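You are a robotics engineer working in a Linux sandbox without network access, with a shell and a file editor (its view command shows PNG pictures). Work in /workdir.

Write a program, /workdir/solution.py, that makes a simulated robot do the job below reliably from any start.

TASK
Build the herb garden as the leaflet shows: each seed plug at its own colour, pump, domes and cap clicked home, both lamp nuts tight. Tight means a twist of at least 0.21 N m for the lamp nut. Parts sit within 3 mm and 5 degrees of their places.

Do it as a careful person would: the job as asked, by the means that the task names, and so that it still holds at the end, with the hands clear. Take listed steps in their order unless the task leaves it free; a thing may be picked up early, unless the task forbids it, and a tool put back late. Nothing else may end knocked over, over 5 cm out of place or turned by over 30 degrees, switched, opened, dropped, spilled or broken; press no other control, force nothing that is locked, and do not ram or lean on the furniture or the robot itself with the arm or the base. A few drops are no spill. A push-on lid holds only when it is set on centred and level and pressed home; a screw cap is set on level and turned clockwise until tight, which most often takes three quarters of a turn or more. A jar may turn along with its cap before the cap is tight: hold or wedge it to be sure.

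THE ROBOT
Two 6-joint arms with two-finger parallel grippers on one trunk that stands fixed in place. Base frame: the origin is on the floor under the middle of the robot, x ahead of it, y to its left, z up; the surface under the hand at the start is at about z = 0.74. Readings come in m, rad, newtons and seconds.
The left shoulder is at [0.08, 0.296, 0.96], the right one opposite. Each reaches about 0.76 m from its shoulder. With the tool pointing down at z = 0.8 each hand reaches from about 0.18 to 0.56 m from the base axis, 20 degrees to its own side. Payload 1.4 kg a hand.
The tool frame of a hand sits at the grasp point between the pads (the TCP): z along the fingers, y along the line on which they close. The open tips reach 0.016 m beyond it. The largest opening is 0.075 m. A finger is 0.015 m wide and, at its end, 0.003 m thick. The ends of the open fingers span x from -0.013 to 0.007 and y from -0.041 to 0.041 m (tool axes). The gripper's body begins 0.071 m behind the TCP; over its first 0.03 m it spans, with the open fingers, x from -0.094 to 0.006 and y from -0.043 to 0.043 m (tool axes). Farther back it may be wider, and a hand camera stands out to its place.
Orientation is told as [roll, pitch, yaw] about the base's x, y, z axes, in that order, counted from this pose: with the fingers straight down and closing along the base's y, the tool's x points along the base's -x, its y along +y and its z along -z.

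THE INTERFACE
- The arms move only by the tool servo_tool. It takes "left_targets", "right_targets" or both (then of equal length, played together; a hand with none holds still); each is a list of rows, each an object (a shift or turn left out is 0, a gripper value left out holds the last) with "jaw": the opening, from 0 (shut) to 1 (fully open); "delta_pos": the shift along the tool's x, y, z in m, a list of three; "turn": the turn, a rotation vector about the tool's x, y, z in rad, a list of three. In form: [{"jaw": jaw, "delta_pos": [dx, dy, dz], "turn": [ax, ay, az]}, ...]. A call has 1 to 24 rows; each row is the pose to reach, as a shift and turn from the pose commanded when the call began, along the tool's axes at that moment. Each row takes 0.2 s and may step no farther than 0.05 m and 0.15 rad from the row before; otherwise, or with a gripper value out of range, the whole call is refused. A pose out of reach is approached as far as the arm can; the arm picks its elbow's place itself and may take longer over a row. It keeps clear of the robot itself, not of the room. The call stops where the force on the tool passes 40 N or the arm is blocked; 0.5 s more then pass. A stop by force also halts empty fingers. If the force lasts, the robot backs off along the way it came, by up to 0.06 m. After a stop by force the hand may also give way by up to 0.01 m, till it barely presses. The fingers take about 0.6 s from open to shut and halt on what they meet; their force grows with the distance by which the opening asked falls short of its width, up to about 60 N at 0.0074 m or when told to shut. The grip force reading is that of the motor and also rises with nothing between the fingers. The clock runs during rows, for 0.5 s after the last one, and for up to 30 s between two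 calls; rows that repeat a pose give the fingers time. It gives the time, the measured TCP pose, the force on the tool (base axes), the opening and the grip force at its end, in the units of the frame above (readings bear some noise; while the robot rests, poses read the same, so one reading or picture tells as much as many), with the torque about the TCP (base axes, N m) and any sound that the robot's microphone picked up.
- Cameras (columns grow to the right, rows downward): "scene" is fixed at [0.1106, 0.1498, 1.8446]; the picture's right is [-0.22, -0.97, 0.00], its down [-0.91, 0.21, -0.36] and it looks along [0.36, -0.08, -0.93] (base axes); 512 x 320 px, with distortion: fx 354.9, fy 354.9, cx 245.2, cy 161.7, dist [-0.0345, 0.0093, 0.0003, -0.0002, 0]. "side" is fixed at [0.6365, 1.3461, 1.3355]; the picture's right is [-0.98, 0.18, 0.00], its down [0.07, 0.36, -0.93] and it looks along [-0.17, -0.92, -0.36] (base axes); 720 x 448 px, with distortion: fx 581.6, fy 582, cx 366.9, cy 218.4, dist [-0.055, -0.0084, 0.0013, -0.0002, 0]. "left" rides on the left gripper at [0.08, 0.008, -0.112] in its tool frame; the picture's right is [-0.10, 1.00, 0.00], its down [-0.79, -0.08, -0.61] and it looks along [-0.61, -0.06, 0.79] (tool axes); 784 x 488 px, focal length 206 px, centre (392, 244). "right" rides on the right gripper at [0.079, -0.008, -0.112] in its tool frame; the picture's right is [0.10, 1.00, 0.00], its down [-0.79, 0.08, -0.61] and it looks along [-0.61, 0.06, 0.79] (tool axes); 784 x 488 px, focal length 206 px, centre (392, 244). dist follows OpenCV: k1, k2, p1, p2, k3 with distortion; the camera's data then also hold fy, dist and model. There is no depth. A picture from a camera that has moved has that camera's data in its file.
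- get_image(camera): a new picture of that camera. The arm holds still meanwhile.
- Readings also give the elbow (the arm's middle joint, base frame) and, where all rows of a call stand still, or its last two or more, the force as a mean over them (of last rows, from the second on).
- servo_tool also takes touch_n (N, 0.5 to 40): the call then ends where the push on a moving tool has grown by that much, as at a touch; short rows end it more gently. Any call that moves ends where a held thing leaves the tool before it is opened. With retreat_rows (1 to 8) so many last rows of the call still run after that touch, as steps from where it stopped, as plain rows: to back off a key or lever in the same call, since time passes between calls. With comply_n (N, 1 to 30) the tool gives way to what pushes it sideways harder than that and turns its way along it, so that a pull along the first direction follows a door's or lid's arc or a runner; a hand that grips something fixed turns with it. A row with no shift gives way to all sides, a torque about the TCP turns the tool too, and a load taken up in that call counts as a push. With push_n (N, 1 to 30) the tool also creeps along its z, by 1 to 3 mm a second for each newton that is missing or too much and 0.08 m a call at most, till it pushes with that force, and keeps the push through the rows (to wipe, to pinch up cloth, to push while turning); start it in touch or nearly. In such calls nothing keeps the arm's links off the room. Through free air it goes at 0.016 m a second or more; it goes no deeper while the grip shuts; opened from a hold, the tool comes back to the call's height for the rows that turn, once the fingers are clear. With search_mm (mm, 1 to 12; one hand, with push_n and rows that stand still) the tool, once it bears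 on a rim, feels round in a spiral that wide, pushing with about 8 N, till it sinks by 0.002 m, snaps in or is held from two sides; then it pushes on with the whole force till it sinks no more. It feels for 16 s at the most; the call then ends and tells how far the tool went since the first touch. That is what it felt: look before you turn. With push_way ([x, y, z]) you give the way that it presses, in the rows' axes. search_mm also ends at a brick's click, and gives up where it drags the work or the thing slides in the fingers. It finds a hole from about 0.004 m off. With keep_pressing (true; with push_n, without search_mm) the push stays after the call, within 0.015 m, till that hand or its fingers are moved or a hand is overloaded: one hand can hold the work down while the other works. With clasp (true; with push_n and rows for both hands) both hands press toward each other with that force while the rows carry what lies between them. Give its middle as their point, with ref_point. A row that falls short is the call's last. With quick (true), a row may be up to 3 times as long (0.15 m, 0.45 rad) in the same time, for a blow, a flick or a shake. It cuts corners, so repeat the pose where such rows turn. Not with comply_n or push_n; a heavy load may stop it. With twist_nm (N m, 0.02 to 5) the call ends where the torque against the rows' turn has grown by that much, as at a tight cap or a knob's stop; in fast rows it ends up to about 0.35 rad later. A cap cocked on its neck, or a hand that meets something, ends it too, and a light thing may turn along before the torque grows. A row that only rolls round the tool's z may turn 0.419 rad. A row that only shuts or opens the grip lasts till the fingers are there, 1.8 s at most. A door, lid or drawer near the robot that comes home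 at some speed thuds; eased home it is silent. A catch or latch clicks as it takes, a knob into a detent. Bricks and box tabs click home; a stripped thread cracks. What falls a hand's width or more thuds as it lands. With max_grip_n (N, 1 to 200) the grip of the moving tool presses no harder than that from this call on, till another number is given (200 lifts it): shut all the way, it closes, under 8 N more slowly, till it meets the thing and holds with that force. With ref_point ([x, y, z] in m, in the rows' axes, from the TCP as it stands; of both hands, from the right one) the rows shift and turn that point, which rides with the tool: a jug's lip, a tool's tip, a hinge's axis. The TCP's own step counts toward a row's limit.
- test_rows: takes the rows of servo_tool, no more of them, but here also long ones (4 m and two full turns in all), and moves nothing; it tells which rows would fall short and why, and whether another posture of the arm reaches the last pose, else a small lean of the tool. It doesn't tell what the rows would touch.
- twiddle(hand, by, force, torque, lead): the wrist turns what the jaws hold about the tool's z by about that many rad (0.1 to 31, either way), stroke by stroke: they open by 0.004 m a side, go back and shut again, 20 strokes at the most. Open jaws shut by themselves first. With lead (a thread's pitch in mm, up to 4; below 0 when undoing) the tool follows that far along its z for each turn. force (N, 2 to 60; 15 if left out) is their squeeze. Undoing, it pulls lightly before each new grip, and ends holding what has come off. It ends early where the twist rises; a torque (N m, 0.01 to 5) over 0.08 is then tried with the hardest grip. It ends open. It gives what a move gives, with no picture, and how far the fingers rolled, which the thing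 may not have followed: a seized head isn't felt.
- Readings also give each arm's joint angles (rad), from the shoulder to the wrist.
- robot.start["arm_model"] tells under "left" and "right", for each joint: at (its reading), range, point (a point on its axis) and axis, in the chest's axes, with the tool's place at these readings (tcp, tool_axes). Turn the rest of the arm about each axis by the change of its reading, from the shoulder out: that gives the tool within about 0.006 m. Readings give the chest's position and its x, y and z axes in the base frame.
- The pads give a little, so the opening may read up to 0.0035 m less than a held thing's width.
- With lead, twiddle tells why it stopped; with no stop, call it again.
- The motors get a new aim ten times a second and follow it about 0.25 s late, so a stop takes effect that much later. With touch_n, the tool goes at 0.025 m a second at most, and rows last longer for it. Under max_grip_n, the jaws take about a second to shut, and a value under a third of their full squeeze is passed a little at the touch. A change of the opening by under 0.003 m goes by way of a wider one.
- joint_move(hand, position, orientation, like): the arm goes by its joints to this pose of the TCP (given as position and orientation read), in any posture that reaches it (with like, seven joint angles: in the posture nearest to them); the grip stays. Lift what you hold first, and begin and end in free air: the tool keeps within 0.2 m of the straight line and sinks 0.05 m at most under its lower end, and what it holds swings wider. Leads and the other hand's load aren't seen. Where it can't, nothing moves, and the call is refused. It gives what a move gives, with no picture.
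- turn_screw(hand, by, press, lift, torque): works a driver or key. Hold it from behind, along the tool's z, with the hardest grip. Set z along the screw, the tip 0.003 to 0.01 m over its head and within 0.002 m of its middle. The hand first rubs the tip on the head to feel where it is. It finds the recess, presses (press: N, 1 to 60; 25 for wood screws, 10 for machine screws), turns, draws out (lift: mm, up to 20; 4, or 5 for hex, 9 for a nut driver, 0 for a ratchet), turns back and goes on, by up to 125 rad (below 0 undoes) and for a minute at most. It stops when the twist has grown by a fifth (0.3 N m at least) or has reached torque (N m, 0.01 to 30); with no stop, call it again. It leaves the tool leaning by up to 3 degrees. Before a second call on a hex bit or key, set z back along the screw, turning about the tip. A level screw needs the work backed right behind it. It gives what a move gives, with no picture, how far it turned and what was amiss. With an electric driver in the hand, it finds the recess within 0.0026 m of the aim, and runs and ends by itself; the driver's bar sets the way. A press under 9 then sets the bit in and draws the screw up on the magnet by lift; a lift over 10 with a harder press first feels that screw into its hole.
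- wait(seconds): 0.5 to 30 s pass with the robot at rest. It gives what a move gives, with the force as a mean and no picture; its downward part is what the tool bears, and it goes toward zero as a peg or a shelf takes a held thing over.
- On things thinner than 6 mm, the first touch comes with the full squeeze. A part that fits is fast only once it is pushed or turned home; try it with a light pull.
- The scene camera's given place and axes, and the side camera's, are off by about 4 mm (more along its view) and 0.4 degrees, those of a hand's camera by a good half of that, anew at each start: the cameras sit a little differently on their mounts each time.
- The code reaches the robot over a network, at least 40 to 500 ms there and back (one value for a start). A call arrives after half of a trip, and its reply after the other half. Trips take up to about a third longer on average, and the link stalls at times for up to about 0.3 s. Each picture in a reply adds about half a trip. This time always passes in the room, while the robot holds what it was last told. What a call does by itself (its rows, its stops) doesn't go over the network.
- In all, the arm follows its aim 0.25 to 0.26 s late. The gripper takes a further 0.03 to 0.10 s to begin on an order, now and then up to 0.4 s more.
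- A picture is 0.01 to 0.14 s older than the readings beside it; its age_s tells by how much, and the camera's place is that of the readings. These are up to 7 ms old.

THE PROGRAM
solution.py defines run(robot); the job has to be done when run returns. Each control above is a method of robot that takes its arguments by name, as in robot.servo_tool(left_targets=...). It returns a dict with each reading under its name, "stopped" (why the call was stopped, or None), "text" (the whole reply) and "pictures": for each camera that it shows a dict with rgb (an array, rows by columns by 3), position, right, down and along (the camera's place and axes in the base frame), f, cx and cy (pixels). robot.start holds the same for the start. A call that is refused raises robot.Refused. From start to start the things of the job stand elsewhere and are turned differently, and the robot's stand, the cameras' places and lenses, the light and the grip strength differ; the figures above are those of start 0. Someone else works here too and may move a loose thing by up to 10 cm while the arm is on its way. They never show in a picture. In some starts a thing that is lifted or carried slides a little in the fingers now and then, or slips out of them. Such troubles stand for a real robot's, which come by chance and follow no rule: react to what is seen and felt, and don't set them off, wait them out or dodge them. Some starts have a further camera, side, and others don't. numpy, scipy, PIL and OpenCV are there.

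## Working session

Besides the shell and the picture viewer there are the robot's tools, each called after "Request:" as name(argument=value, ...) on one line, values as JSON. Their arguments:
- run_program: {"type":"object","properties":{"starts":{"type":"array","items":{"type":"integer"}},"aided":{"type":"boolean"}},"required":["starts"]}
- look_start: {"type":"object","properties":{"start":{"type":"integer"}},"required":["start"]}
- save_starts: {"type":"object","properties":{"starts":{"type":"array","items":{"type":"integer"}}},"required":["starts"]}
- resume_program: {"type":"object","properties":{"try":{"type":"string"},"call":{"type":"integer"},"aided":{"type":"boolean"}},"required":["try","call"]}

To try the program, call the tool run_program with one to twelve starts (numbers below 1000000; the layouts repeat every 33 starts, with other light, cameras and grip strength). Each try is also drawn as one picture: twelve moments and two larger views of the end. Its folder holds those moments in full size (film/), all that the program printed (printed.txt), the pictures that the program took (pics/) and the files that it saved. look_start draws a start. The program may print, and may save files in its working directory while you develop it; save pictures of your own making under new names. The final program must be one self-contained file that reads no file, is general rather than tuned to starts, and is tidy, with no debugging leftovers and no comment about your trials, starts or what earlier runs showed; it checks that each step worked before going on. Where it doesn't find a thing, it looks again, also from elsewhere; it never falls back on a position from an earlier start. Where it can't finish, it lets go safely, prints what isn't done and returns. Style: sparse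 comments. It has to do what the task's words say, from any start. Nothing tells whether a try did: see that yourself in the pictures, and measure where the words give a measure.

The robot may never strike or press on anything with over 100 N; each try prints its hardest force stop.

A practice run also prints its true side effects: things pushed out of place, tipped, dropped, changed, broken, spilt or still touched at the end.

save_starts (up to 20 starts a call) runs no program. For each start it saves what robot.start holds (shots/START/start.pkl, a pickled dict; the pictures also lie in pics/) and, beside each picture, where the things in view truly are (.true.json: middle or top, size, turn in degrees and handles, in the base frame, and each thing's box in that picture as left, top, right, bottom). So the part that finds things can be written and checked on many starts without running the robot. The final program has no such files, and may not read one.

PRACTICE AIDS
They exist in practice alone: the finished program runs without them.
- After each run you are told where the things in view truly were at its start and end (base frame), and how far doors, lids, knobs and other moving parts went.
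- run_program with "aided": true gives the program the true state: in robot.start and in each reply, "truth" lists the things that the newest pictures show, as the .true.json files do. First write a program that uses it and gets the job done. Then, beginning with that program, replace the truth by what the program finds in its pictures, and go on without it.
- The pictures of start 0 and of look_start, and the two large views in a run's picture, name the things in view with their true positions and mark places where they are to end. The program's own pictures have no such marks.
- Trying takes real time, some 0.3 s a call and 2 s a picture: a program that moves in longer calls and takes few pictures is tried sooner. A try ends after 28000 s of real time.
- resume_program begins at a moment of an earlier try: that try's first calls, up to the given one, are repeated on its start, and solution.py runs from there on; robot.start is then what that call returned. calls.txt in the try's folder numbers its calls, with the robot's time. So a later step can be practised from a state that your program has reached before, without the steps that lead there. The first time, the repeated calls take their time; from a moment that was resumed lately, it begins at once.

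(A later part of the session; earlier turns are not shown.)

```bash
cd /workdir && cat src/12_job.py
```

```text
# ---------------------------------------------------------------- the job

Step = namedtuple('Step', 'name kind action anchors arguments', defaults=[(), ()])
SHOULDER = 149.7 * MM
BAR_THICKNESS = 15.7 * MM
TIGHT = 0.33
WRIST_FRICTION = 0.11


def leaflet():
    """The steps in their order; a fitted part's seat is given in mm on the part that an earlier step fitted."""
    def fit(name, kind, anchor, *seat):
        return Step(name, kind, 'fit', [anchor], (kind, *seat))

    yield Step('tank within reach', 'tank', 'draw_tank')
    yield fit('pump', 'pump', 'tank within reach', (0, 0, 7.5), [Gate(62, 6), Gate(5.5, 0.7)], 20, CLICK)
    yield fit('deck', 'deck', 'tank within reach', (0, 0, 62), [Gate(7.5, 0.8, 6)], 30, 4)
    for herb, (_, x) in HERBS.items():
        yield fit(f'{herb} basket', 'basket', 'deck', (x, 0, -31.3), [Gate(35.8, 1.4)], 60)
    for herb in HERBS:
        yield fit(f'{herb} plug', herb, f'{herb} basket', (0, 0, 4.3), [Gate(44.7, 2.2), Gate(25.7, 1.3)], 70)
    for herb in HERBS:
        yield fit(f'{herb} dome', 'dome', f'{herb} basket', (0, 0, 39.8), [Gate(23.5, 2.5), Gate(9.1, 0.9)], 20, CLICK)
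    yield fit('cap', 'cap', 'deck', (0, 0, 6.4), [Gate(16.4, 0.9)], 20, CLICK)
    for k, x in enumerate((-POST_X, POST_X), 1):
        yield fit(f'post {k}', 'post', 'tank within reach', (x, 0, 40), [Gate(29.4, 0.6)], 57, 6)
    yield Step('lamp bar', 'bar', 'mount_bar', ['post 1', 'post 2'])
    for k in (1, 2):
        yield fit(f'nut {k}', 'nut', f'post {k}', (0, 0, 165.4), [Gate(9.1, 0.9, 1.5)], 40)
    for k in (1, 2):
        yield Step(f'nut {k} tight', 'nut', 'tighten', [f'nut {k}'])


def between(A, B, share):
    return A @ small(difference(A, B) * share)


class Gardener(Handler):
    """The steps of the leaflet."""

    def __init__(self, robot):
        super().__init__(robot)
        self.done = {}

    def ends(self, T):
        """For each arm, the sign of x at the end of a long part that is nearer to it."""
        return {arm: arm.sign * np.sign(T[1, 0]) for arm in self.arms}

    def workplace(self, tank):
        """The pose, straight ahead of which the way is free, in which both sockets are best reached."""
        fixed, options = self.obstacles(tank, *self.world.all(*SMALL)), []
        ahead = np.sign(tank.T[1, 0]) * 90
        for x, y, turn in itertools.product(np.arange(0.41, 0.56, 0.01), np.arange(-0.12, 0.17, 0.01), range(-9, 10, 3)):
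            T = pose((x, y, TABLE), rz((ahead + turn) * DEG))
            far = max(norm((carry(T, EX * end * POST_X * MM) - shoulder(arm.side)[:3, 3])[:2])
                      for arm, end in self.ends(T).items())
            options.append((far + 0.001 * abs(turn), T))
        bar = self.world.all('bar')
        for _, T in sorted(options, key=lambda option: option[0]):
            balls = np.array([shape_balls(between(tank.T, T, share), tank.shape) for share in (0.35, 0.7, 1)])
            if clearance(balls[-1], bar, 0) > 0.029 and clearance(balls, fixed, 0).min() > 0.008:
                return T
        raise Mishap('there is no room to draw the tank nearer')

    def end_holds(self, thing, way, places, without):
        """A hold for each arm, at its end of a long part, that serves all along a way, or None."""
        chosen, things = [], self.obstacles(thing, *without)
        for arm, end in self.ends(thing.T).items():
            holds = [hold for x, y in places
                     for hold in self.holds(thing, thing.T, range(-30, 51, 10), [arm], (end * x, y, 0), 0, without)]
            costs = [self.rate(arm, [T @ hold.G for T in way], hold.width + SPARE, 0, things, 0.04).max()
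                     + 0.2 * self.rate(arm, [thing.T @ hold.G], hold.width + SPARE, 0, [thing])[0] for hold in holds]
            if min(costs, default=np.inf) == np.inf:
                return None
            chosen.append(holds[np.argmin(costs)])
        dbg('end holds', [hold.lean for hold in chosen])
        return chosen

    def draw_tank(self):
        """Clears the way and draws the tank near enough to work on it with upright hands."""
        tank = self.world.the('tank')
        goal = self.workplace(tank)
        way = [between(tank.T, goal, share) for share in np.linspace(0, 1, 16)]
        holds = self.end_holds(tank, way + [raised(goal, 0.04)], [(0.1655, y) for y in (-0.02, 0, 0.02)],
                               self.world.all(*SMALL))
        if not holds:
            raise Mishap('the tank is out of reach')
        dbg('tank goal', goal[:3, 3], yaw_of(goal) / DEG, [h.lean for h in holds])
        balls = np.vstack([shape_balls(T, tank.shape) for T in way]
                          + [arm_balls(h.arm, h.arm.reach(T @ h.G), h.width + SPARE) for T in way for h in holds])
        for thing in sorted(self.world.all(*SMALL), key=lambda thing: -thing.shape.high[2]):
            if clearance(balls, [thing], 0) < (0.029 if thing.kind == 'nut' else 0.008):
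                hold, T = self.plan(thing, [], [Posed(T, tank.shape) for T in way])
                self.pick(thing, hold)
                self.deliver(self.set_down, hold.arm, T)
        dbg_save(self, 'cleared')
        self.grasp(tank, *holds)
        grips = {arm: inv(tank.T) @ arm.T for arm in self.arms}
        self.follow({arm: [arm.solve(T @ G) for T in way] for arm, G in grips.items()})
        beyond = dict.fromkeys(grips, 0)
        for _ in range(3):
            misses = {arm: (carry(goal @ G, PAD) - carry(arm.T, PAD)) * (1, 1, 0) for arm, G in grips.items()}
            dbg('  dragged', *[miss / MM for miss in misses.values()])
            if max(map(norm, misses.values())) < 7 * MM:
                break
            beyond = {arm: np.clip(beyond[arm] + 0.8 * misses[arm], -0.04, 0.04) for arm in grips}
            self.follow({arm: list(np.linspace(arm.aim, arm.solve(pose(beyond[arm]) @ goal @ G), 5)[1:])
                         for arm, G in grips.items()})
        self.jaws(self.arms, holds[0].width + SPARE)
        tank.local = goal
        tank.forget(doubt((8, 5, 0.2), (0.05, 0.05, 2)))
        self.rise(self.arms, 0.04)
        for arm in self.arms:
            self.confirm(arm, tank)
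        dbg('tank', difference(goal, tank.T) / doubt(1, 1))
        return tank

    def mount_bar(self, *posts):
        """Lays the bar over both studs, with a hand at each of its holes."""
        def seat():
            a, b = (carry(post.T, EZ * SHOULDER) for post in posts)
            return pose((a + b) / 2, rz(yaw + wrap(np.arctan2(b[1] - a[1], b[0] - a[0]) - yaw, np.pi)))

        def over(height):
            T = raised(seat(), height)
            return pose(T[:3, 3], ry(-tilt * height / 0.04) @ T[:3, :3])

        def poses(T):
            return {arm: T @ inv(local) for arm, local in in_hand.items()}

        def bring(way):
            self.follow({arm: [arm.solve(poses(T)[arm]) for T in way] for arm in self.arms})

        def sight(anew=True):
            aims = {}
            for arm, end in self.ends(bar.T).items():
                post = max(posts, key=lambda post: arm.sign * post.T[1, 3])
                bar.parent, bar.local = arm, in_hand[arm]
                if anew:
                    bar.forget(0)
                    bar.loosen(doubt((1.5, 0.4, 1.5), (1, 1.5, 1)), arm.T)
                    self.confirm(arm, post, bar)
                    in_hand[arm] = bar.local
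                aims[arm] = Aim(carry(bar.T, EX * end * POST_X * MM), carry(post.T, EZ * post.shape.high[2]), 0)
            along = bar.T[:3, 0]
            excess = np.array([(mark - point) @ along for point, mark, _ in aims.values()])
            return {arm: aim._replace(mark=aim.mark - along * extra)
                    for (arm, aim), extra in zip(aims.items(), excess - excess.mean())}

        bar = self.world.the('bar')
        origin, yaw = bar.T, yaw_of(bar.T)
        for tilt in np.array([0, 3, 6, 9, 13]) * DEG:
            before = raised(between(origin, over(0.04), 0.3), 0.7 * (over(0.04) - origin)[2, 3])
            way = [between(A, B, share) for A, B in ((origin, before), (before, over(0.04)))
                   for share in np.linspace(0.1, 1, 10)]
            holds = self.end_holds(bar, way, [(x, 0) for x in (0.155, 0.17)], [])
            if holds:
                break
        else:
            raise Mishap('the bar cannot be lifted over the posts')
        dbg('tilt', tilt / DEG)
        self.grasp(bar, *holds)
        in_hand = {hold.arm: inv(hold.G) for hold in holds}
        self.left.held = self.right.held = bar
        try:
            for part in (way[:2], way[2:10], way[10:]):
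                bring(part)
                sight()
            self.approach(poses(over(0.032)), 5 * MM, 3 * MM)
            self.enter(sight, Gate(25, 1.1))
            self.glide(poses(over(-MM)), 0.004)
            studs = [(aim.mark - aim.point)[2] for aim in sight().values()]
            dbg('studs', np.array(studs) / MM)
            if min(studs) < BAR_THICKNESS + 4 * MM:
                raise Mishap('the bar does not come down onto the posts')
        except Mishap:
            self.play({arm: [arm.q] for arm in self.arms})
            reached = np.argmin([norm((poses(T)[self.left] - self.left.T)[:3, 3]) for T in way])
            self.glide(poses(way[reached]), 0.006)
            bring(way[reached::-1] + [origin])
            raise
        self.left.held = self.right.held = None
        bar.parent, bar.local = None, seat()
        bar.forget(doubt(1.5, (1.5, 0.4, 0.4)))
        self.jaws(self.arms, holds[0].width + SPARE)
        self.rise(self.arms, 0.035)
        for arm in self.arms:
            self.look(arm, bar)
        bar.attach(posts[0].parent)
        dbg('bar', difference(seat(), bar.T) / doubt(1, 1))
        return bar

    def gap_under(self, arm, nut):
        """Looks how high a nut on its stud stands over the bar."""
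        bar = self.world.the('bar')
        bar.loosen(doubt((1, 1, 0.3), (0.5, 0.1, 0.3)))
        nut.loosen(doubt((1, 1, 0.7), (0.5, 0.5, 0)))
        self.confirm(arm, bar, nut)
        x, y, z = (inv(bar.T) @ nut.T)[:3, 3]
        dbg('  nut at', np.array([abs(x) - POST_X * MM, y, z - BAR_THICKNESS]) / MM, 'tilt', (inv(bar.T) @ nut.T)[:2, 2] / DEG)
        if np.hypot(abs(x) - POST_X * MM, y) > 4 * MM:
            raise Mishap('the nut is not on its stud')
        return z - BAR_THICKNESS

    def start_nut(self, arm, seat):
        """Sets a nut on its stud and turns it into the thread."""
        nut = arm.held
        self.thread(arm, seat)
        axis, way = pose(nut.T[:3, 3]), []
        for k in range(1, 23):
            T = raised(axis @ pose(R=rz(-0.1 * k)) @ inv(axis) @ arm.T, -2 * MM)
            if arm.reach(raised(T, 0.02), 0.04) is None or arm.reach(T) is None:
                break
            way.append(arm.solve(T))
        self.play({arm: arm.lead(way + way[-1:]) or [arm.q]})
        dbg('  first stroke', len(way), arm.twist)
        self.play({arm: [arm.q]})
        if self.gap_under(arm, nut) > 8.2 * MM:
            raise Mishap('the nut has not caught its thread')
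        self.release(arm)

    def swing(self, arm, nut):
        """The grips on a nut along the longest clockwise turn that an arm can give it."""
        things, runs = self.obstacles(nut, *self.world.all('bar', 'post')), []
        for lean in (15, 25, 35):
            grips = [grasp_pose('nut', lean, azimuth) for azimuth in range(175, -180, -7)]
            costs = self.rate(arm, [pose(nut.T[:3, 3]) @ G for G in grips], 0.055, 0.03, things)
            runs += [[G for G, _ in run] for free, run in itertools.groupby(zip(grips, costs < np.inf), lambda e: e[1])
                     if free]
        best = max(runs, key=lambda run: min(len(run), 26), default=[])
        if len(best) < 6:
            raise Mishap('there is no room to turn the nut')
        return best

    def stroke(self, arm, nut, grips, squeeze):
        """Turns a nut through these grips; the pads slip once the twist is more than the squeeze carries."""
        centre = pose(nut.T[:3, 3])
        self.approach({arm: centre @ grips[0]}, 2.5 * MM, 2 * MM)
        self.jaws([arm], 0, max_grip_n=squeeze)
        way, twists = arm.lead([arm.solve(raised(centre @ G, -MM)) for G in grips]), []
        for part in np.array_split(way, 1 + len(way) // 20):
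            self.play({arm: list(part)})
            twists.append(arm.twist)
        dbg('  stroke', len(grips), squeeze, twists, 'width %.1f' % (arm.width / MM), 'lag', (arm.aim - arm.q) * 1000)
        self.jaws([arm], 0.055)
        return twists[-1] - WRIST_FRICTION

    def tighten(self, nut):
        """Runs a nut down with a light squeeze, then squeezes harder till the pads carry the twist that is asked."""
        arm, squeeze, firm = self.nearer(nut.T), 8, 0
        grips = self.swing(arm, nut)
        self.go({arm: arm.solve(raised(pose(nut.T[:3, 3]) @ grips[0], 0.025))}, 0.055)
        for _ in range(40):
            gap = self.gap_under(arm, nut)
            twist = self.stroke(arm, nut, grips, squeeze)
            back = [arm.solve(raised(pose(nut.T[:3, 3]) @ G, 5 * MM)) for G in grips[:0:-2] + grips[:1]]
            self.follow({arm: back}, quick=True)
            firm = firm + 1 if twist > TIGHT and gap < 2.5 * MM else 0
            if firm == 2:
                self.rise([arm], 0.03)
                return nut
            if twist < TIGHT and (twist > 0.08 or gap < 0.3 * MM):
                squeeze = min(1.3 * squeeze, 40)
        raise Mishap('the nut does not get tight')

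    def nearer(self, T):
        """The arm on whose side of the tank a pose lies."""
        return self.left if T[1, 3] > self.world.the('tank').T[1, 3] else self.right

    def still_holds(self, arm):
        return arm.held and arm.width > min(GRIPS[arm.held.kind].widths.values()) * MM - 5 * MM

    def deliver(self, put, arm, place):
        """Puts a held part somewhere, and tries again as long as it stays in the hand."""
        for tries_left in (2, 1, 0):
            try:
                return put(arm, place)
            except Mishap as mishap:
                dbg('MISHAP in hand', mishap)
                self.play({arm: [arm.q]})
                if not (tries_left and self.still_holds(arm)):
                    raise
                self.rise([arm], max(0.02, self.sunken(arm.held) + 0.012))
                arm.held.loosen(doubt((3, 0.3, 3), (1, 6, 1)), arm.T)
                self.confirm(arm, arm.held)

    def fit(self, anchor, kind, *place):
        """Fetches a part, regripping it on the way if need be, and fits it."""
        seat = Seat(anchor, *place)
        loose = [thing for thing in self.world.all(kind) if thing not in self.done.values()]
        if not loose:
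            raise Mishap(f'no {kind} is to be found')
        thing = min(loose, key=lambda thing: norm(thing.middle - seat.T[:3, 3]))
        for _ in range(5):
            if not seat.force and seat.bears(thing, 8 * MM if kind == 'nut' else 3.2 * MM):
                break
            puts = self.holds(thing, seat.T, seat.leans, [self.nearer(seat.T)] * (kind in ('post', 'nut')), rise=seat.overhead)
            puts = [put for put in puts if kind != 'post' or put.azimuth % 180 == 90]
            if not puts:
                raise Mishap(f'the place of the {kind} cannot be reached')
            hold, T = self.plan(thing, puts)
            self.pick(thing, hold)
            if T is None:
                self.deliver(self.start_nut if kind == 'nut' else self.insert, hold.arm, seat)
                break
            self.deliver(self.set_down, hold.arm, T)
        else:
            raise Mishap(f'no grip on the {kind} serves to fit it')
        thing.attach(anchor)
        return thing

    def let_go(self):
        """Sets down what the hands still hold, opens them and lifts them clear."""
        self.play({arm: [arm.q] for arm in self.arms})
        for arm in self.arms:
            thing = arm.held
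            if self.still_holds(arm) and thing.kind != 'bar':
                with contextlib.suppress(Mishap):
                    self.rise([arm], max(0.02, self.sunken(thing) + 0.012))
                for place in itertools.islice(self.spots(thing, [arm], []), 6):
                    with contextlib.suppress(Mishap):
                        if self.still_holds(arm):
                            self.set_down(arm, pose(place) @ resting(thing.kind, levelled(thing.kind, thing.T)[:3, :3]))
            if arm.held:
                self.world.lose(arm.held)
                arm.held = None
        shut = [arm for arm in self.arms if arm.shut]
        if shut:
            self.jaws(shut, max(arm.width for arm in shut) + SPARE)
        with contextlib.suppress(Mishap):
            self.rise(self.arms, 0.03)

    def left_to_do(self):
        things = self.world.things if self.world else []
        return [step for step in leaflet() if self.done.get(step.name) not in things]

    def build(self):
        """Works through the leaflet; after a mishap it lets go, looks round again and takes the step anew."""
        failures = Counter()
        while self.left_to_do():
            step = self.left_to_do()[0]
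            try:
                if not self.world:
                    self.survey()
                    dbg_save(self, 'survey')
                elif self.world.changed:
                    self.resurvey(step.kind)
                else:
                    self.done[step.name] = getattr(self, step.action)(*map(self.done.get, step.anchors), *step.arguments)
                    self.left.troubles, self.right.troubles = [], []
                    dbg_save(self, step.name)
            except Mishap as mishap:
                dbg('MISHAP', step.name, mishap)
                failures[step.name] += 1
                for arm in self.arms:
                    arm.troubles.append(arm.q)
                self.let_go()
                if failures[step.name] > 5:
                    raise
                if self.world:
                    self.world.changed = True


def run(robot):
    gardener = Gardener(robot)
    try:
        gardener.build()
    except (Mishap, robot.Refused) as mishap:
        print(f'Stopped: {mishap}. Not done:', ', '.join(step.name for step in gardener.left_to_do()))
    with contextlib.suppress(Mishap, robot.Refused):
        if gardener.left.shut or gardener.right.shut:
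            gardener.let_go()
        gardener.withdraw(gardener.arms)
```

```bash
cd /workdir && cat src/11_hands.py
```

```text
# ---------------------------------------------------------------- picking and placing

Aim = namedtuple('Aim', 'point mark turn')
# A rim on which a part can catch: its height over the seat, the play there and how far past it is past (mm).
Gate = namedtuple('Gate', 'height play bite', defaults=[2.5])
HOPS = np.array([(0, 0), (0, 0), (1, 0), (-1, 0), (0, 1), (0, -1), (2, 0), (-2, 0), (0, 0), (1, 1), (-1, -1),
                 (1, -1), (-1, 1), (3, 0), (-3, 0)])
CLEAR = 7 * MM
CLICK = 16


class Seat(Frame):
    """Where a part ends, what it passes on its way in, how hard it is pushed and how far the hand may lean."""

    def __init__(self, anchor, place, gates, lean, force=0):
        self.parent, self.local = anchor, pose(np.array(place) * MM)
        self.gates, self.force = gates, force
        self.overhead = gates[0].height * MM + 0.02
        self.leans = [angle for angle in LEANS + STEEP_LEANS if abs(angle) <= lean]

    def bears(self, thing, above=3.2 * MM, tilt=7 * DEG):
        off = inv(self.T) @ thing.T
        x, y, z = carry(off, thing.shape.centre) - thing.shape.centre
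        dbg('  in seat', np.array([x, y, z]) / MM, off[:2, 2] / DEG)
        return np.hypot(x, y) < 3.2 * MM and z < above and tilt_of(off) < tilt * min(1, 0.05 / thing.shape.radius)


class Handler(Planner):
    """Picks parts up, sets them down and fits them."""

    def confirm(self, arm, *things):
        for thing, match in zip(things, self.look(arm, *things)):
            if match.amount > 10 and match.support < SEEN:
                self.world.changed = True
                raise Mishap(f'the {thing.kind} is not where it should be')

    def approach(self, goals, level=1.5 * MM, upright=1.8 * MM, step=0.012):
        """Brings hands straight to poses, and tries again till they are near enough."""
        self.glide(goals, step)
        bias = dict.fromkeys(goals, 0)
        for attempt in range(5):
            misses = {arm: T[:3, 3] - arm.T[:3, 3] for arm, T in goals.items()}
            dbg('  approach', *[m / MM for m in misses.values()])
            far = [arm for arm, miss in misses.items() if abs(miss[2]) > upright or norm(miss) > 0.009]
            near = [arm for arm, miss in misses.items() if norm(miss[:2]) > level]
            if attempt and min(miss[2] for miss in misses.values()) < -6 * MM:
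                return
            if far:
                bias.update({arm: np.clip(bias[arm] + 0.5 * misses[arm][2], -0.005, 0.005) for arm in far})
                self.follow({arm: [arm.solve(raised(goals[arm], bias[arm] + rise)) for rise in (0.009, 0.01, 0.004, 0)]
                             for arm in far})
            elif near:
                self.trim({arm: goals[arm] for arm in near}, {arm: arm.T[:3, 3] for arm in near}, False)
            else:
                return

    def grasp(self, thing, *holds):
        """Closes one hand or both on a part."""
        def goals(rise):
            return {hold.arm: raised(thing.T @ hold.G, rise) for hold in holds}

        rise, width = hover_height(thing.kind), holds[0].width
        arms = list(goals(0))
        self.go({arm: arm.solve(T) for arm, T in goals(rise).items()}, width + SPARE)
        thing.loosen(doubt((0.5, 0.5, 0), 0), np.eye(4))
        for arm in arms:
            self.confirm(arm, thing)
        if max(norm((T - arm.T)[:2, 3]) for arm, T in goals(rise).items()) > 4.5 * MM:
            self.approach(goals(rise), 4.5 * MM, 6 * MM)
        self.approach(goals(0), *(3 * MM, 3 * MM) * (len(holds) > 1))
        self.jaws(arms, 0, max_grip_n=GRIPS[thing.kind].force)
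        dbg('gripped', thing.kind, [(arm.width - width) / MM for arm in arms])
        if any(abs(arm.width - width + MM) > 4 * MM for arm in arms):
            self.jaws(arms, width + SPARE)
            raise Mishap(f'the fingers did not close on the {thing.kind}')

    def sunken(self, thing):
        """How far a part stands below the top of what is close around it."""
        balls = shape_balls(thing.T, thing.shape)
        tops = [carry(other.T, other.shape.corners)[:, 2].max() for other in self.obstacles(thing)
                if other.kind != 'leaflet' and clearance(balls, [other], 0) < 2 * MM]
        return max(tops + [TABLE]) - balls[:, 2].min()

    def pick(self, thing, hold):
        arm = hold.arm
        dbg('pick', thing.kind, arm.side, 'lean', hold.lean, 'cost %.1f' % hold.cost, thing.T[:3, 3])
        self.grasp(thing, hold)
        slid = difference(inv(thing.T) @ arm.T, hold.G) * (1, 0, 1, 0, 1, 0)
        thing.parent, thing.local, arm.held = arm, small(slid) @ inv(hold.G), thing
        thing.forget(0)
        thing.loosen(doubt((1.2, 0.4, 1.2), (0.7, 1.2, 1)), arm.T)
        self.rise([arm], max(0.03, self.sunken(thing) + 0.012))
        self.confirm(arm, thing)
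        dbg('  in hand', difference(hold.G, inv(thing.local)) / doubt(1, 1))

    def unsettle(self, arm):
        """Allows for a held part having shifted between the pads."""
        arm.held.loosen(doubt((0.8, 0.1, 0.8), (0.2, 0.8, 0.2)), arm.T)

    def release(self, arm):
        thing, arm.held = arm.held, None
        thing.attach(None)
        thing.loosen(doubt(1.5, 1.5 * min(1, 0.04 / thing.shape.radius)))
        self.jaws([arm], arm.width + SPARE)
        self.rise([arm], hover_height(thing.kind))

    def landed_early(self, arm, height):
        """Pictures hardly show that a post has slid lengthwise in the grip; where it lands does."""
        if arm.held.kind == 'post':
            arm.held.local = inv(arm.T) @ raised(arm.held.T, -height)
            arm.held.loosen(doubt((1, 1, 1.5), 0))
        raise Mishap(f'the {arm.held.kind} met something on its way down')

    def lower(self, arm, T, gap, *tolerances):
        """Brings a held part down to a gap over the pose in which it touches."""
        self.approach({arm: raised(T, gap) @ inv(arm.held.local)}, *tolerances)
        height = (arm.held.T - T)[2, 3]
        if height > gap + 5.5 * MM:
            self.landed_early(arm, height)

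    def best_spin(self, arm, T, rise):
        """Of the turns that leave a held part alike, the one that suits the arm best at this pose."""
        thing = arm.held
        spins = [pose(R=rz(angle * DEG)) for angle in range(0, 360, SYMMETRY.get(thing.kind, 10))]
        poses = [T @ spin @ inv(thing.local) for spin in spins]
        costs = self.rate(arm, poses, arm.width + SPARE - 3 * MM, rise - 5 * MM, self.obstacles(thing), 0.02)
        costs += [20 * abs(hand_pose[2, 1]) for hand_pose in poses]
        if costs.min() == np.inf:
            raise Mishap(f'the {thing.kind} cannot be brought there in this grip')
        return spins[costs.argmin()]

    def set_down(self, arm, T):
        thing = arm.held
        T = T @ self.best_spin(arm, raised(T, 3 * MM), 0.03)
        dbg('set down', thing.kind, T[:3, 3])
        self.go({arm: arm.solve(raised(T, 0.025) @ inv(thing.local))})
        self.unsettle(arm)
        self.confirm(arm, thing)
        self.lower(arm, T, 0, 6 * MM, 1.8 * MM)
        self.release(arm)
        self.confirm(arm, thing)
        self.world.ground(thing, carry(T, thing.shape.corners)[:, 2].min())

    def line_up(self, sight, play, hop=(0, 0)):
        """Puts held points where lowering the shoulders alone will bring them to their marks."""
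        seen = tight = play < 1.2 * MM
        for attempt in range(30):
            aims, goals, worst = sight(seen), {}, 0
            for arm, (point, mark, turn) in aims.items():
                sinking, away = arm.levers(point)[:3, 1], unit((mark - arm.camera.T[:3, 3]) * (1, 1, 0))
                miss = mark - point - sinking * (mark - point)[2] / sinking[2]
                miss += 1.3 * play * (hop[0] * away + hop[1] * cross(EZ, away))
                goals[arm] = pose(point + miss, rz(turn)) @ pose(-point) @ arm.T
                worst = max(worst, norm(miss) + abs(turn) * arm.held.shape.high[0])
                dbg('  line up', 'seen' * seen, miss[:2] / MM, 'turn %.2f tilt' % (turn / DEG), arm.held.T[2, :2] / DEG, 'height %.1f' % ((point - mark)[2] / MM))
            near = bool(worst < play * (1 + 0.05 * attempt))
            if near and (seen or not tight):
                return aims
            seen = near
            if not near and min((point - mark)[2] for point, mark, _ in aims.values()) < 2 * MM:
                self.dip(aims, -CLEAR)
            elif not near:
                turning = any(abs(aim.turn) * arm.held.shape.high[0] > play / 4 for arm, aim in aims.items())
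                self.trim(goals, {arm: aim.point for arm, aim in aims.items()}, turning)
        raise Mishap('a part cannot be lined up with its place')

    def dip(self, aims, depth):
        """Moves the shoulders till the held points should be this far under their marks. Tells how far they are."""
        ways, points = {}, {arm: carry(inv(arm.T), aim.point) for arm, aim in aims.items()}
        for arm, (point, mark, _) in aims.items():
            step = np.eye(6)[1] * (mark[2] - depth - point[2]) / arm.levers(point)[2, 1]
            ways[arm] = list(np.linspace(arm.q, arm.q + step, 4)[1:])
        self.follow(ways)
        return min(aim.mark[2] - carry(arm.T, points[arm])[2] for arm, aim in aims.items())

    def enter(self, sight, gate):
        """Lowers a held part past a rim; when it lands on the rim, lifts it and tries anew close by."""
        for hop in HOPS:
            aims = self.line_up(sight, gate.play * MM, hop)
            for _ in range(2):
                sunk = self.dip(sight(False), (gate.bite + 5) * MM)
                dbg('  sunk %.1f' % (sunk / MM))
                if sunk > gate.bite * MM:
                    return
            if sunk < -4 * MM:
                self.landed_early(next(iter(aims)), -sunk)
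            self.dip(sight(False), -CLEAR)
            for arm in aims:
                self.unsettle(arm)
            sight(gate.play >= 1.2)
        raise Mishap('a part does not go into its place')

    def watch(self, arm, seat):
        """Brings a hand's camera to see a seat on the tank from that hand's side."""
        frame = pose(seat.T[:3, 3], rz(wrap(yaw_of(seat.T) + np.pi / 2, np.pi)))
        camera = pose((-0.03, 0.255 * arm.sign, 0.19), rz(-40 * DEG * arm.sign) @ ry(-45 * DEG) @ DOWN)
        self.follow({arm: self.route(arm, arm.solve(frame @ camera @ pose(-arm.camera.local[:3, 3])), 0)}, 0.01)

    def thread(self, arm, seat):
        """Brings a held part over its seat and down past the rims there. Returns its turn on the seat."""
        def sight(anew, height=0):
            if anew:
                self.confirm(arm, seat.parent, thing)
            if anew and thing.kind == 'post':
                self.unsettle(arm)
                self.look(self.other(arm), seat.parent, thing)
            turn = wrap(yaw_of(seat.T @ spin) - yaw_of(thing.T)) * (thing.kind in SYMMETRY)
            return {arm: Aim(thing.T[:3, 3], carry(seat.T, EZ * height), turn)}

        thing = arm.held
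        spin = self.best_spin(arm, raised(seat.T, 3 * MM), seat.overhead)
        self.go({arm: arm.solve(raised(seat.T @ spin, seat.overhead) @ inv(thing.local))})
        if thing.kind == 'post':
            self.watch(self.other(arm), seat)
        self.unsettle(arm)
        sight(True)
        self.sounds = ''
        for gate in seat.gates:
            self.lower(arm, raised(seat.T @ spin, gate.height * MM), CLEAR, 9 * MM, 4 * MM, 0.006)
            self.enter(functools.partial(sight, height=gate.height * MM), gate)
        return spin

    def press(self, arm, T, point, forces):
        """Goes straight to a pose and pushes down there through a point, harder each time till it clicks."""
        for force in forces:
            way = arm.line(T, 0.004)
            pushes = [arm.pushing(way[-1], force * share, point) for share in (0.25, 0.5, 0.75, 1, 1)]
            self.play({arm: arm.lead(way) + pushes})
            dbg('  pressed', force, difference(T, arm.T) / doubt(1, 1), self.sounds.strip())
            self.play({arm: [arm.q] * 2})
            if 'snap' in self.sounds:
                break
        self.world.the('tank').loosen(doubt((0.7, 0.7, 0), (0, 0, 0.2)))

    def tamp(self, arm, thing, seat):
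        """Presses a part that has not clicked yet home with the fingertips."""
        self.confirm(arm, seat.parent, thing)
        T = pose(seat.T[:3, 3], rz(yaw_of(thing.T)))
        holds = self.holds(thing, T, (10, 20), [arm], rise=0.04)
        if holds and seat.bears(thing, 9 * MM, 14 * DEG):
            top = max(solid.body.corners[:, 2].max() for solid in thing.shape.solids if solid.body.corners[:, 0].max() > 0.01)
            T = raised(T @ holds[0].G, top - GRIPS[thing.kind].tips * MM)
            self.approach({arm: raised(T, 0.016)}, 1.5 * MM, 3 * MM)
            self.jaws([arm], 0.016)
            self.press(arm, T, seat.T[:3, 3], (CLICK, 24, 32))
            self.rise([arm], 0.02)
        if 'snap' not in self.sounds:
            raise Mishap(f'the {thing.kind} did not click home')

    def insert(self, arm, seat):
        thing, spin = arm.held, self.thread(arm, seat)
        T = seat.T @ spin @ inv(thing.local)
        if seat.force:
            self.press(arm, T, seat.T[:3, 3], [seat.force])
        else:
            self.glide({arm: raised(T, MM)}, 0.004)
        dbg('  down', (thing.T - seat.T)[:3, 3] / MM)
        if thing.kind == 'deck':
            self.unsettle(arm)
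            self.confirm(arm, seat.parent, thing)
        if thing.kind in ('deck', 'post') and not seat.bears(thing):
            raise Mishap(f'the {thing.kind} does not go all the way down')
        self.release(arm)
        thing.parent, thing.local = seat.parent, seat.local @ spin
        thing.forget(0.7 * thing.shape.millimetre)
        thing.attach(None)
        if seat.force != CLICK:
            self.confirm(arm, seat.parent, thing)
            if not seat.bears(thing):
                raise Mishap(f'the {thing.kind} does not sit in its place')
        elif 'snap' not in self.sounds:
            self.tamp(arm, thing, seat)
```

```bash
cd /workdir && cat src/07_world.py
```

```text
# ---------------------------------------------------------------- finding things

def tint(rgb):
    total = rgb[..., 0] + rgb[..., 1] + rgb[..., 2] + 20
    return np.log(total), (rgb[..., 0] - rgb[..., 1]) / total, (rgb[..., 1] - rgb[..., 2]) / total


def resemblance(rgb, colour):
    """1 where the colours agree and about 0 for the table's wood."""
    seen, wanted, wood = tint(rgb), tint(np.float32(colour)), tint(np.float32(WOOD))
    hue = (seen[1] - wanted[1]) ** 2 + (seen[2] - wanted[2]) ** 2
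    gap = (wood[1] - wanted[1]) ** 2 + (wood[2] - wanted[2]) ** 2
    return np.exp(-hue / np.maximum(0.32 * gap, 0.006) - (seen[0] - wanted[0]) ** 2 / 0.32)


def hollows(view):
    light = tint(np.float32(view.rgb))[0]
    return np.clip(4 * (cv2.blur(light, (31, 31)) - light), 0, 1)


def strangeness(view):
    return 1 - resemblance(view.rgb * view.arm.balance, WOOD)


def glints(view):
    blue = cv2.GaussianBlur(np.log(np.float32(view.rgb[..., 2]) + 20), (0, 0), 1)
    return np.clip(2 * cv2.morphologyEx(blue, cv2.MORPH_TOPHAT, np.ones((13, 13), np.uint8)), 0, 1)


class Slices:
    """Level maps of the table, each the mean of what the views show at one height."""

    def __init__(self, views, bounds, cell, screens=()):
        self.views, self.corner, self.cell, self.screens = views, bounds[0], cell, screens
        self.size = tuple(int(n) for n in (bounds[1] - bounds[0]) / cell)

    def at(self, height, cue):
        total, count = np.zeros((2, *self.size[::-1]), np.float32)
        for view in self.views:
            C, eye = inv(view.T) @ pose((*self.corner, height)), view.T[:3, 3]
            H = view.lens @ (C[:3, (0, 1, 3)] * (self.cell, self.cell, 1))
            warp = functools.partial(cv2.warpPerspective, M=H, dsize=self.size,
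                                     flags=cv2.INTER_LINEAR | cv2.WARP_INVERSE_MAP)
            seen = warp(np.uint8(~view.hidden))
            seen &= np.add.outer(H[2, 1] * np.arange(self.size[1]), H[2, 0] * np.arange(self.size[0])) > -H[2, 2]
            for T, shape in self.screens:
                corners = carry(T, shape.corners)
                if height + 5 * MM < corners[:, 2].max() < eye[2] - 0.02:
                    stretch = (eye[2] - height) / (eye[2] - np.maximum(corners[:, 2:], height))
                    shadow = (eye[:2] + (corners[:, :2] - eye[:2]) * stretch - self.corner) / self.cell
                    cv2.fillConvexPoly(seen, cv2.convexHull(np.int32(shadow.round())), 0)
            total += seen * (warp(cue(view)) if callable(cue) else resemblance(warp(view.rgb) * view.arm.balance, cue))
            count += seen
        return total / (count + 1)

    def candidates(self, kind, rest, floor):
        """How much a part's marks stand out and at which pose, the likeliest first."""
        shape = SHAPES[kind]
        if kind == 'rack':
            marks = [(0.019, hollows, [Solid(WOOD, pocket) for pocket in shape.solids[0].pockets])]
        elif kind == 'tank':
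            marks = [(0.069, WHITE, [Solid(WHITE, shape.solids[0].body)])]
        elif kind == 'stand':
            marks = [(level, glints, shape.solids) for level in (0.157, 0.172)]
        elif kind == 'post':
            marks = [(0.008, strangeness, shape.solids) if tilt_of(rest) > 1 else (0.16, glints, shape.solids)]
        else:
            level = LEVELS[kind] * MM if tilt_of(rest) < 0.1 else carry(rest, shape.centre)[2]
            marks = [(level, colour, [s for s in shape.solids if s.colour == colour])
                     for colour in dict.fromkeys(s.colour for s in shape.solids)]
        period = SYMMETRY.get(kind, 1) if abs(rest[2, 2]) > 0.99 else 360
        yaws = np.arange(0, period * DEG, 2 * self.cell / shape.radius)
        half = int((shape.radius + 0.015) / self.cell)
        y, x = np.mgrid[-half:half + 1, -half:half + 1] * self.cell
        scores = np.zeros((len(yaws), *self.size[::-1]), np.float32)
        for level, cue, solids in marks:
            points = carry(inv(rest), np.c_[x.ravel(), y.ravel(), np.full(x.size, level)])
            inside = Shape(*solids).distance(points).reshape(x.shape) < 0
            if inside.any():
                gap = self.cell * (cv2.distanceTransform(np.uint8(~inside), cv2.DIST_L2, 5) - 0.5)
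                around = (gap > 3 * MM) & (gap < 14 * MM)
                picture = self.at(floor + level, cue)
                kernel = np.float32(inside / inside.sum() - around / around.sum())
                for score, yaw in zip(scores, yaws):
                    turned = cv2.warpAffine(kernel, cv2.getRotationMatrix2D((half, half), -yaw / DEG, 1), kernel.shape)
                    score += cv2.filter2D(picture, -1, turned)
        best = scores.max(0)
        while best.max() > 0.1:
            row, column = np.unravel_index(best.argmax(), best.shape)
            place = self.corner + np.array([column, row]) * self.cell
            dbg2(kind, place, best.max())
            yield best.max(), pose((*place, floor), rz(yaws[scores[:, row, column].argmax()])) @ rest
            cv2.circle(best, (int(column), int(row)), int(0.022 / self.cell), 0, -1)


LEVELS = {'bar': 15.8, 'deck': 4.6, 'basket': 37, 'dome': 24, 'cap': 15, 'nut': 10, 'pump': 24,
          **dict.fromkeys(HERBS, 54)}


def best_views(views, T, shape, others, number):
    def amount(view):
        return Outline(view, T, shape, view.robot() + others).weight.sum() if view.shows(T, shape) else 0
    return sorted(views, key=amount)[:-number - 1:-1]


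def likeness(views, T, shape, others, solids=None):
    """How well the views show a shape's own colours where it would be seen."""
    corners = np.vstack([s.body.corners for s in solids or shape.solids])
    points = carry(T, corners.min(0) + np.ptp(corners, axis=0) * (0.5 + 0.45 * np.tanh(DRAWS[:120, :3])))
    marks = [0]
    for view in views:
        eye, pixels = view.T[:3, 3], view.pixels(carry(inv(view.T), points))
        _, colour, owner = cast([Posed(T, shape)] + view.robot() + others, eye, unit(points - eye))
        seen = (owner == 0) & view.contains(pixels)
        marks.extend(np.nan_to_num(resemblance(view.colours(pixels[None])[0], colour)[seen], nan=0.8))
    return np.mean(marks)


class Thing(Frame):
    def __init__(self, belief, kind, T, sigma, parent=None):
        super().__init__(belief, T, sigma, parent)
        self.kind, self.shape = kind, SHAPES[kind]

    @property
    def middle(self):
        return carry(self.T, self.shape.centre)


class World:
    """The things on the table, as far as they are known."""

    def __init__(self, belief, views):
        self.belief = belief
        self.things, self.changed = [], False
        self.unsteady, self.phantoms = set(HERBS), []
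        slices = Slices(views, np.array([(0.1, -0.9), (1.1, 0.9)]), 5 * MM)
        wood = np.argwhere(cv2.medianBlur(slices.at(TABLE, WOOD), 5) > 0.6)[:, ::-1]
        self.bounds = slices.corner + slices.cell * np.percentile(wood, (0.3, 99.7), axis=0)
        slab = box(*(self.bounds[1] - self.bounds[0]) / MM, -30, -15)
        self.backdrop = Posed(pose((*self.bounds.mean(0), TABLE)), Shape(Solid(WOOD, slab)))

    def all(self, *kinds):
        return [thing for thing in self.things if thing.kind in kinds]

    def the(self, kind):
        if not self.all(kind):
            raise Mishap(f'the {kind} is not to be found')
        return self.all(kind)[0]

    def scene(self, *without):
        return [Posed(thing.T, thing.shape) for thing in self.things if thing not in without] + [self.backdrop]

    def missing(self, kind):
        return max(0, COUNTS.get(kind, 1) - len(self.all(kind)))

    def observe(self, view, thing, least=SEEN):
        match = observe(view, thing.T, thing.jacobian(), thing.shape, self.scene(thing), least)
        if match.surprise > SURPRISING:
            thing.loosen(0.7 * thing.shape.millimetre)
        return match

    def track(self, view, thing):
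        """Measures a thing in a view, and seeks it close by if it is not quite where it was."""
        held, shape = isinstance(thing.parent, Arm), thing.shape
        gain = 0.07 if thing.kind == 'post' else 0.14
        match = self.observe(view, thing, 0.95 - gain)
        if match.support > 0.95 - gain:
            return match
        if match.amount > 10:
            others, A = self.scene(thing), adjoint(inv(thing.T) @ pose(thing.middle))
            sigmas = [doubt(s, min(12, 0.1 * s / shape.radius)) for s in (2, 4)]
            sigmas += [doubt((1, 1, s), 1) if held else doubt((s, s, 0.5), (0.3, 0.3, min(20, 0.06 * s / shape.radius)))
                       for s in (3, 8)]
            found = max((fit([view], thing.T, shape, A * sigma ** 2 @ A.T, others) for sigma in sigmas),
                        key=lambda found: found.support - (1 if held else 5) * abs((found.T - thing.T)[2, 3]))
            if found.support > max(0.55, match.support + gain):
                dbg('    sought', thing.kind, '%.2f %.2f' % (match.support, found.support), difference(thing.T, found.T) / doubt(1, 1))
                step = difference(thing.T, found.T)
                thing.nudge(step)
                thing.loosen(np.minimum(np.repeat(norm(step.reshape(2, 3), axis=1), 3), 3 * shape.millimetre))
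        return self.observe(view, thing)

    def add(self, kind, T, views):
        shape = SHAPES[kind]
        views = best_views(views, T, shape, self.scene(), 10 if shape.radius > 0.1 else 4)
        sigma, base = np.minimum(doubt(2, (1, 1, 4 * (kind in SYMMETRY))), 1.2 * shape.millimetre), views[0].arm.model.base
        thing = Thing(self.belief, kind, inv(base.T) @ T, sigma, base)
        thing.attach(None)
        for view in views:
            self.observe(view, thing)
        self.things.append(thing)
        return thing

    def floor_under(self, point, *without):
        return max(TABLE, point[2] - cast(self.scene(*without), point, -EZ[None])[0][0])

    def ground(self, thing, floor):
        """Takes in that a part rests on a level floor."""
        T = levelled(thing.kind, thing.T)
        T = raised(T, floor - carry(T, thing.shape.corners)[:, 2].min())
        thing.loosen(thing.shape.millimetre * (0, 0, 0.5, 1, 1, 0))
        return thing.pin(T, doubt((FREE, FREE, 0.2), (0.05, 0.05, FREE)), pose(thing.middle))

    def judge(self, kind, T, views):
        """Refines a candidate and tells how well it explains the views."""
        shape, others = SHAPES[kind], self.scene()
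        if shape.radius < 0.1:
            T = raised(T, self.floor_under(carry(T, shape.centre)) - carry(T, shape.corners)[:, 2].min())
        views = best_views(views, T, shape, others, 5)
        A = adjoint(inv(T) @ pose(carry(T, shape.centre)))
        turn = (0.3, 0.3, 0.3 / shape.radius)
        if kind not in SYMMETRY and abs(T[2, 2]) > 0.99:
            turn = 0
        for shift, slides in ((9, (0, -0.025, 0.025)), (3, [0]))[int(shape.radius < 0.1):]:
            covariance = A * doubt((shift, shift, 1 if self.things else 6), turn) ** 2 @ A.T
            match = max((fit(views, T @ pose(EX * slide), shape, covariance, others) for slide in slides),
                        key=lambda match: match.support)
            T = match.T
        alike = likeness(views, T, shape, others) * (kind not in HERBS or self.herb_at(views, T) == kind)
        dbg2('   ', kind, match.T[:3, 3], 'support %.2f alike %.2f amount %d' % (match.support, alike, match.amount))
        return match.support * alike * match.amount / (match.amount + 3 + 2500 * shape.radius ** 2), match.T

    def has_room(self, T, shape):
        points = carry(T, shape.centre + 0.7 * (shape.points - shape.centre))
        for thing in self.things:
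            local = carry(inv(thing.T), points)
            behind = (local[:, 0] > 0) & (np.abs(local[:, 1]) < thing.shape.high[1] + 0.01)
            if (behind if thing.kind == 'leaflet' else thing.shape.distance(local) < 0).mean() > 0.15:
                return False
        return True

    def detect(self, views, kinds, least=0.33, rests=((False, 0),)):
        """Adds the missing things of these kinds that the views show, upright or tipped, at heights over the table."""
        screens = [Posed(t.T, t.shape) for t in self.all('tank', 'leaflet')]
        judged = []
        for kind, (tipped, height) in itertools.product(filter(self.missing, kinds), rests):
            shape, wanted = SHAPES[kind], self.missing(kind)
            slices = Slices(views, self.bounds + [[-0.05], [0.03]], (5 if shape.radius > 0.14 else 2.5) * MM, screens * (height == 0))
            for R in TIPPED.get(kind, []) * (kind in self.unsteady) if tipped else [np.eye(3)]:
                free = (c for c in slices.candidates(kind, resting(kind, R), TABLE + height) if self.has_room(c[1], shape))
                for contrast, T in itertools.islice(free, wanted + (4 if kind in SMALL else 12)):
                    if sum(score > 0.52 and k == kind for score, _, k in judged) >= wanted:
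                        break
                    score, T = self.judge(kind, T, views)
                    judged.append((score * (3 * contrast if kind == 'rack' else 1), T, kind))
        for score, T, kind in sorted(judged, key=lambda entry: -entry[0]):
            shape = SHAPES[kind]
            if score > least and self.missing(kind) and self.has_room(T, shape):
                if kind == 'tank':
                    T = T @ pose(R=rz(np.pi * (T[0, 1] < 0)))
                    T = T @ pose(R=rz(np.pi * (likeness(views, T, shape, [], shape.solids[-1:]) < 0.2)))
                thing = self.add(kind, T, views)
                self.ground(thing, TABLE if shape.radius > 0.1 else self.floor_under(thing.middle, thing))
                dbg('found', kind, T[:3, 3], '%.2f' % score, round(tilt_of(T) / DEG))

    def herb_at(self, views, T, *without):
        """The herb whose colour the head of a plug shows best."""
        return max(HERBS, key=lambda herb: likeness(views, T, SHAPES[herb], self.scene(*without), SHAPES[herb].solids[1:]))

    def find_leaflet(self, views, spots):
        """The leaflet is the leaning plane that holds most of the spots high over the table."""
        shape = SHAPES['leaflet']
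        spots = spots[(np.abs(spots - (0.85, 0, 0.9)) < (0.2, 0.45, 0.07)).all(1)]
        feet = [(spots @ rz(yaw)) - np.outer(spots[:, 2] - TABLE, EX * 150 / 260) for yaw in np.arange(-20, 21) * DEG]
        k = np.argmin([np.median(np.abs(f[:, 0] - np.median(f[:, 0]))) for f in feet])
        x = np.median(feet[k][:, 0])
        y = np.percentile(feet[k][np.abs(feet[k][:, 0] - x) < 0.01, 1], (1, 99)).mean()
        T = pose(R=rz((k - 20) * DEG)) @ pose((x, y, TABLE))
        match = max((fit(views, T @ pose(EY * y), shape, np.diag(doubt((4, 10, 0), (0, 0, 1)) ** 2), self.scene())
                     for y in (-0.04, -0.02, 0, 0.02, 0.04)), key=lambda match: match.support)
        dbg('leaflet', T[:3, 3], difference(T, match.T), match.support)
        self.things.append(Thing(self.belief, 'leaflet', match.T, 0))

    def survey(self, views, spots=None):
        for kind in ('deck', 'bar', 'tank'):
            self.detect(views, [kind])
        if self.missing('leaflet'):
            self.find_leaflet(views, spots)
        self.detect(views, ['rack'])
        if self.missing('holder'):
            self.detect(views, ['stand'], 0.45)
        for stand in self.all('stand'):
            self.things.remove(stand)
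            self.things.append(Thing(self.belief, 'holder', np.eye(4), 0, stand))
            self.things.extend(Thing(self.belief, 'post', pose(at), doubt(0.4, (0.5, 0.5, 2)), stand) for at in STORED)
        self.detect(views, SMALL, 0.42)
        self.detect(views, SMALL, 0.42, [(False, 0), (True, 0)])
        self.detect(views, ['post'], 0.45, [(True, 0), (False, 0)])
        self.detect(views, SMALL, 0.27, list(itertools.product((False, True), (0, 0.012, 0.07))))

    def lose(self, thing):
        self.things, self.changed = [other for other in self.things if other is not thing], True
        self.unsteady.add(thing.kind)

    def review(self, views):
        """Checks that the things are still where they were, and seeks those that are not."""
        for thing in self.all('tank', 'deck', 'bar', 'post', *SMALL):
            if thing.parent not in self.things:
                best = best_views(views, thing.T, thing.shape, self.scene(thing), 3)
                matches = [match for match in (self.track(view, thing) for view in best) if match.amount > 10]
                laden = any(other.parent is thing for other in self.things)
                if matches and np.median([match.support for match in matches]) < SEEN and not laden:
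                    dbg('gone', thing.kind)
                    self.lose(thing)
        self.survey(views)
        self.changed = False
```

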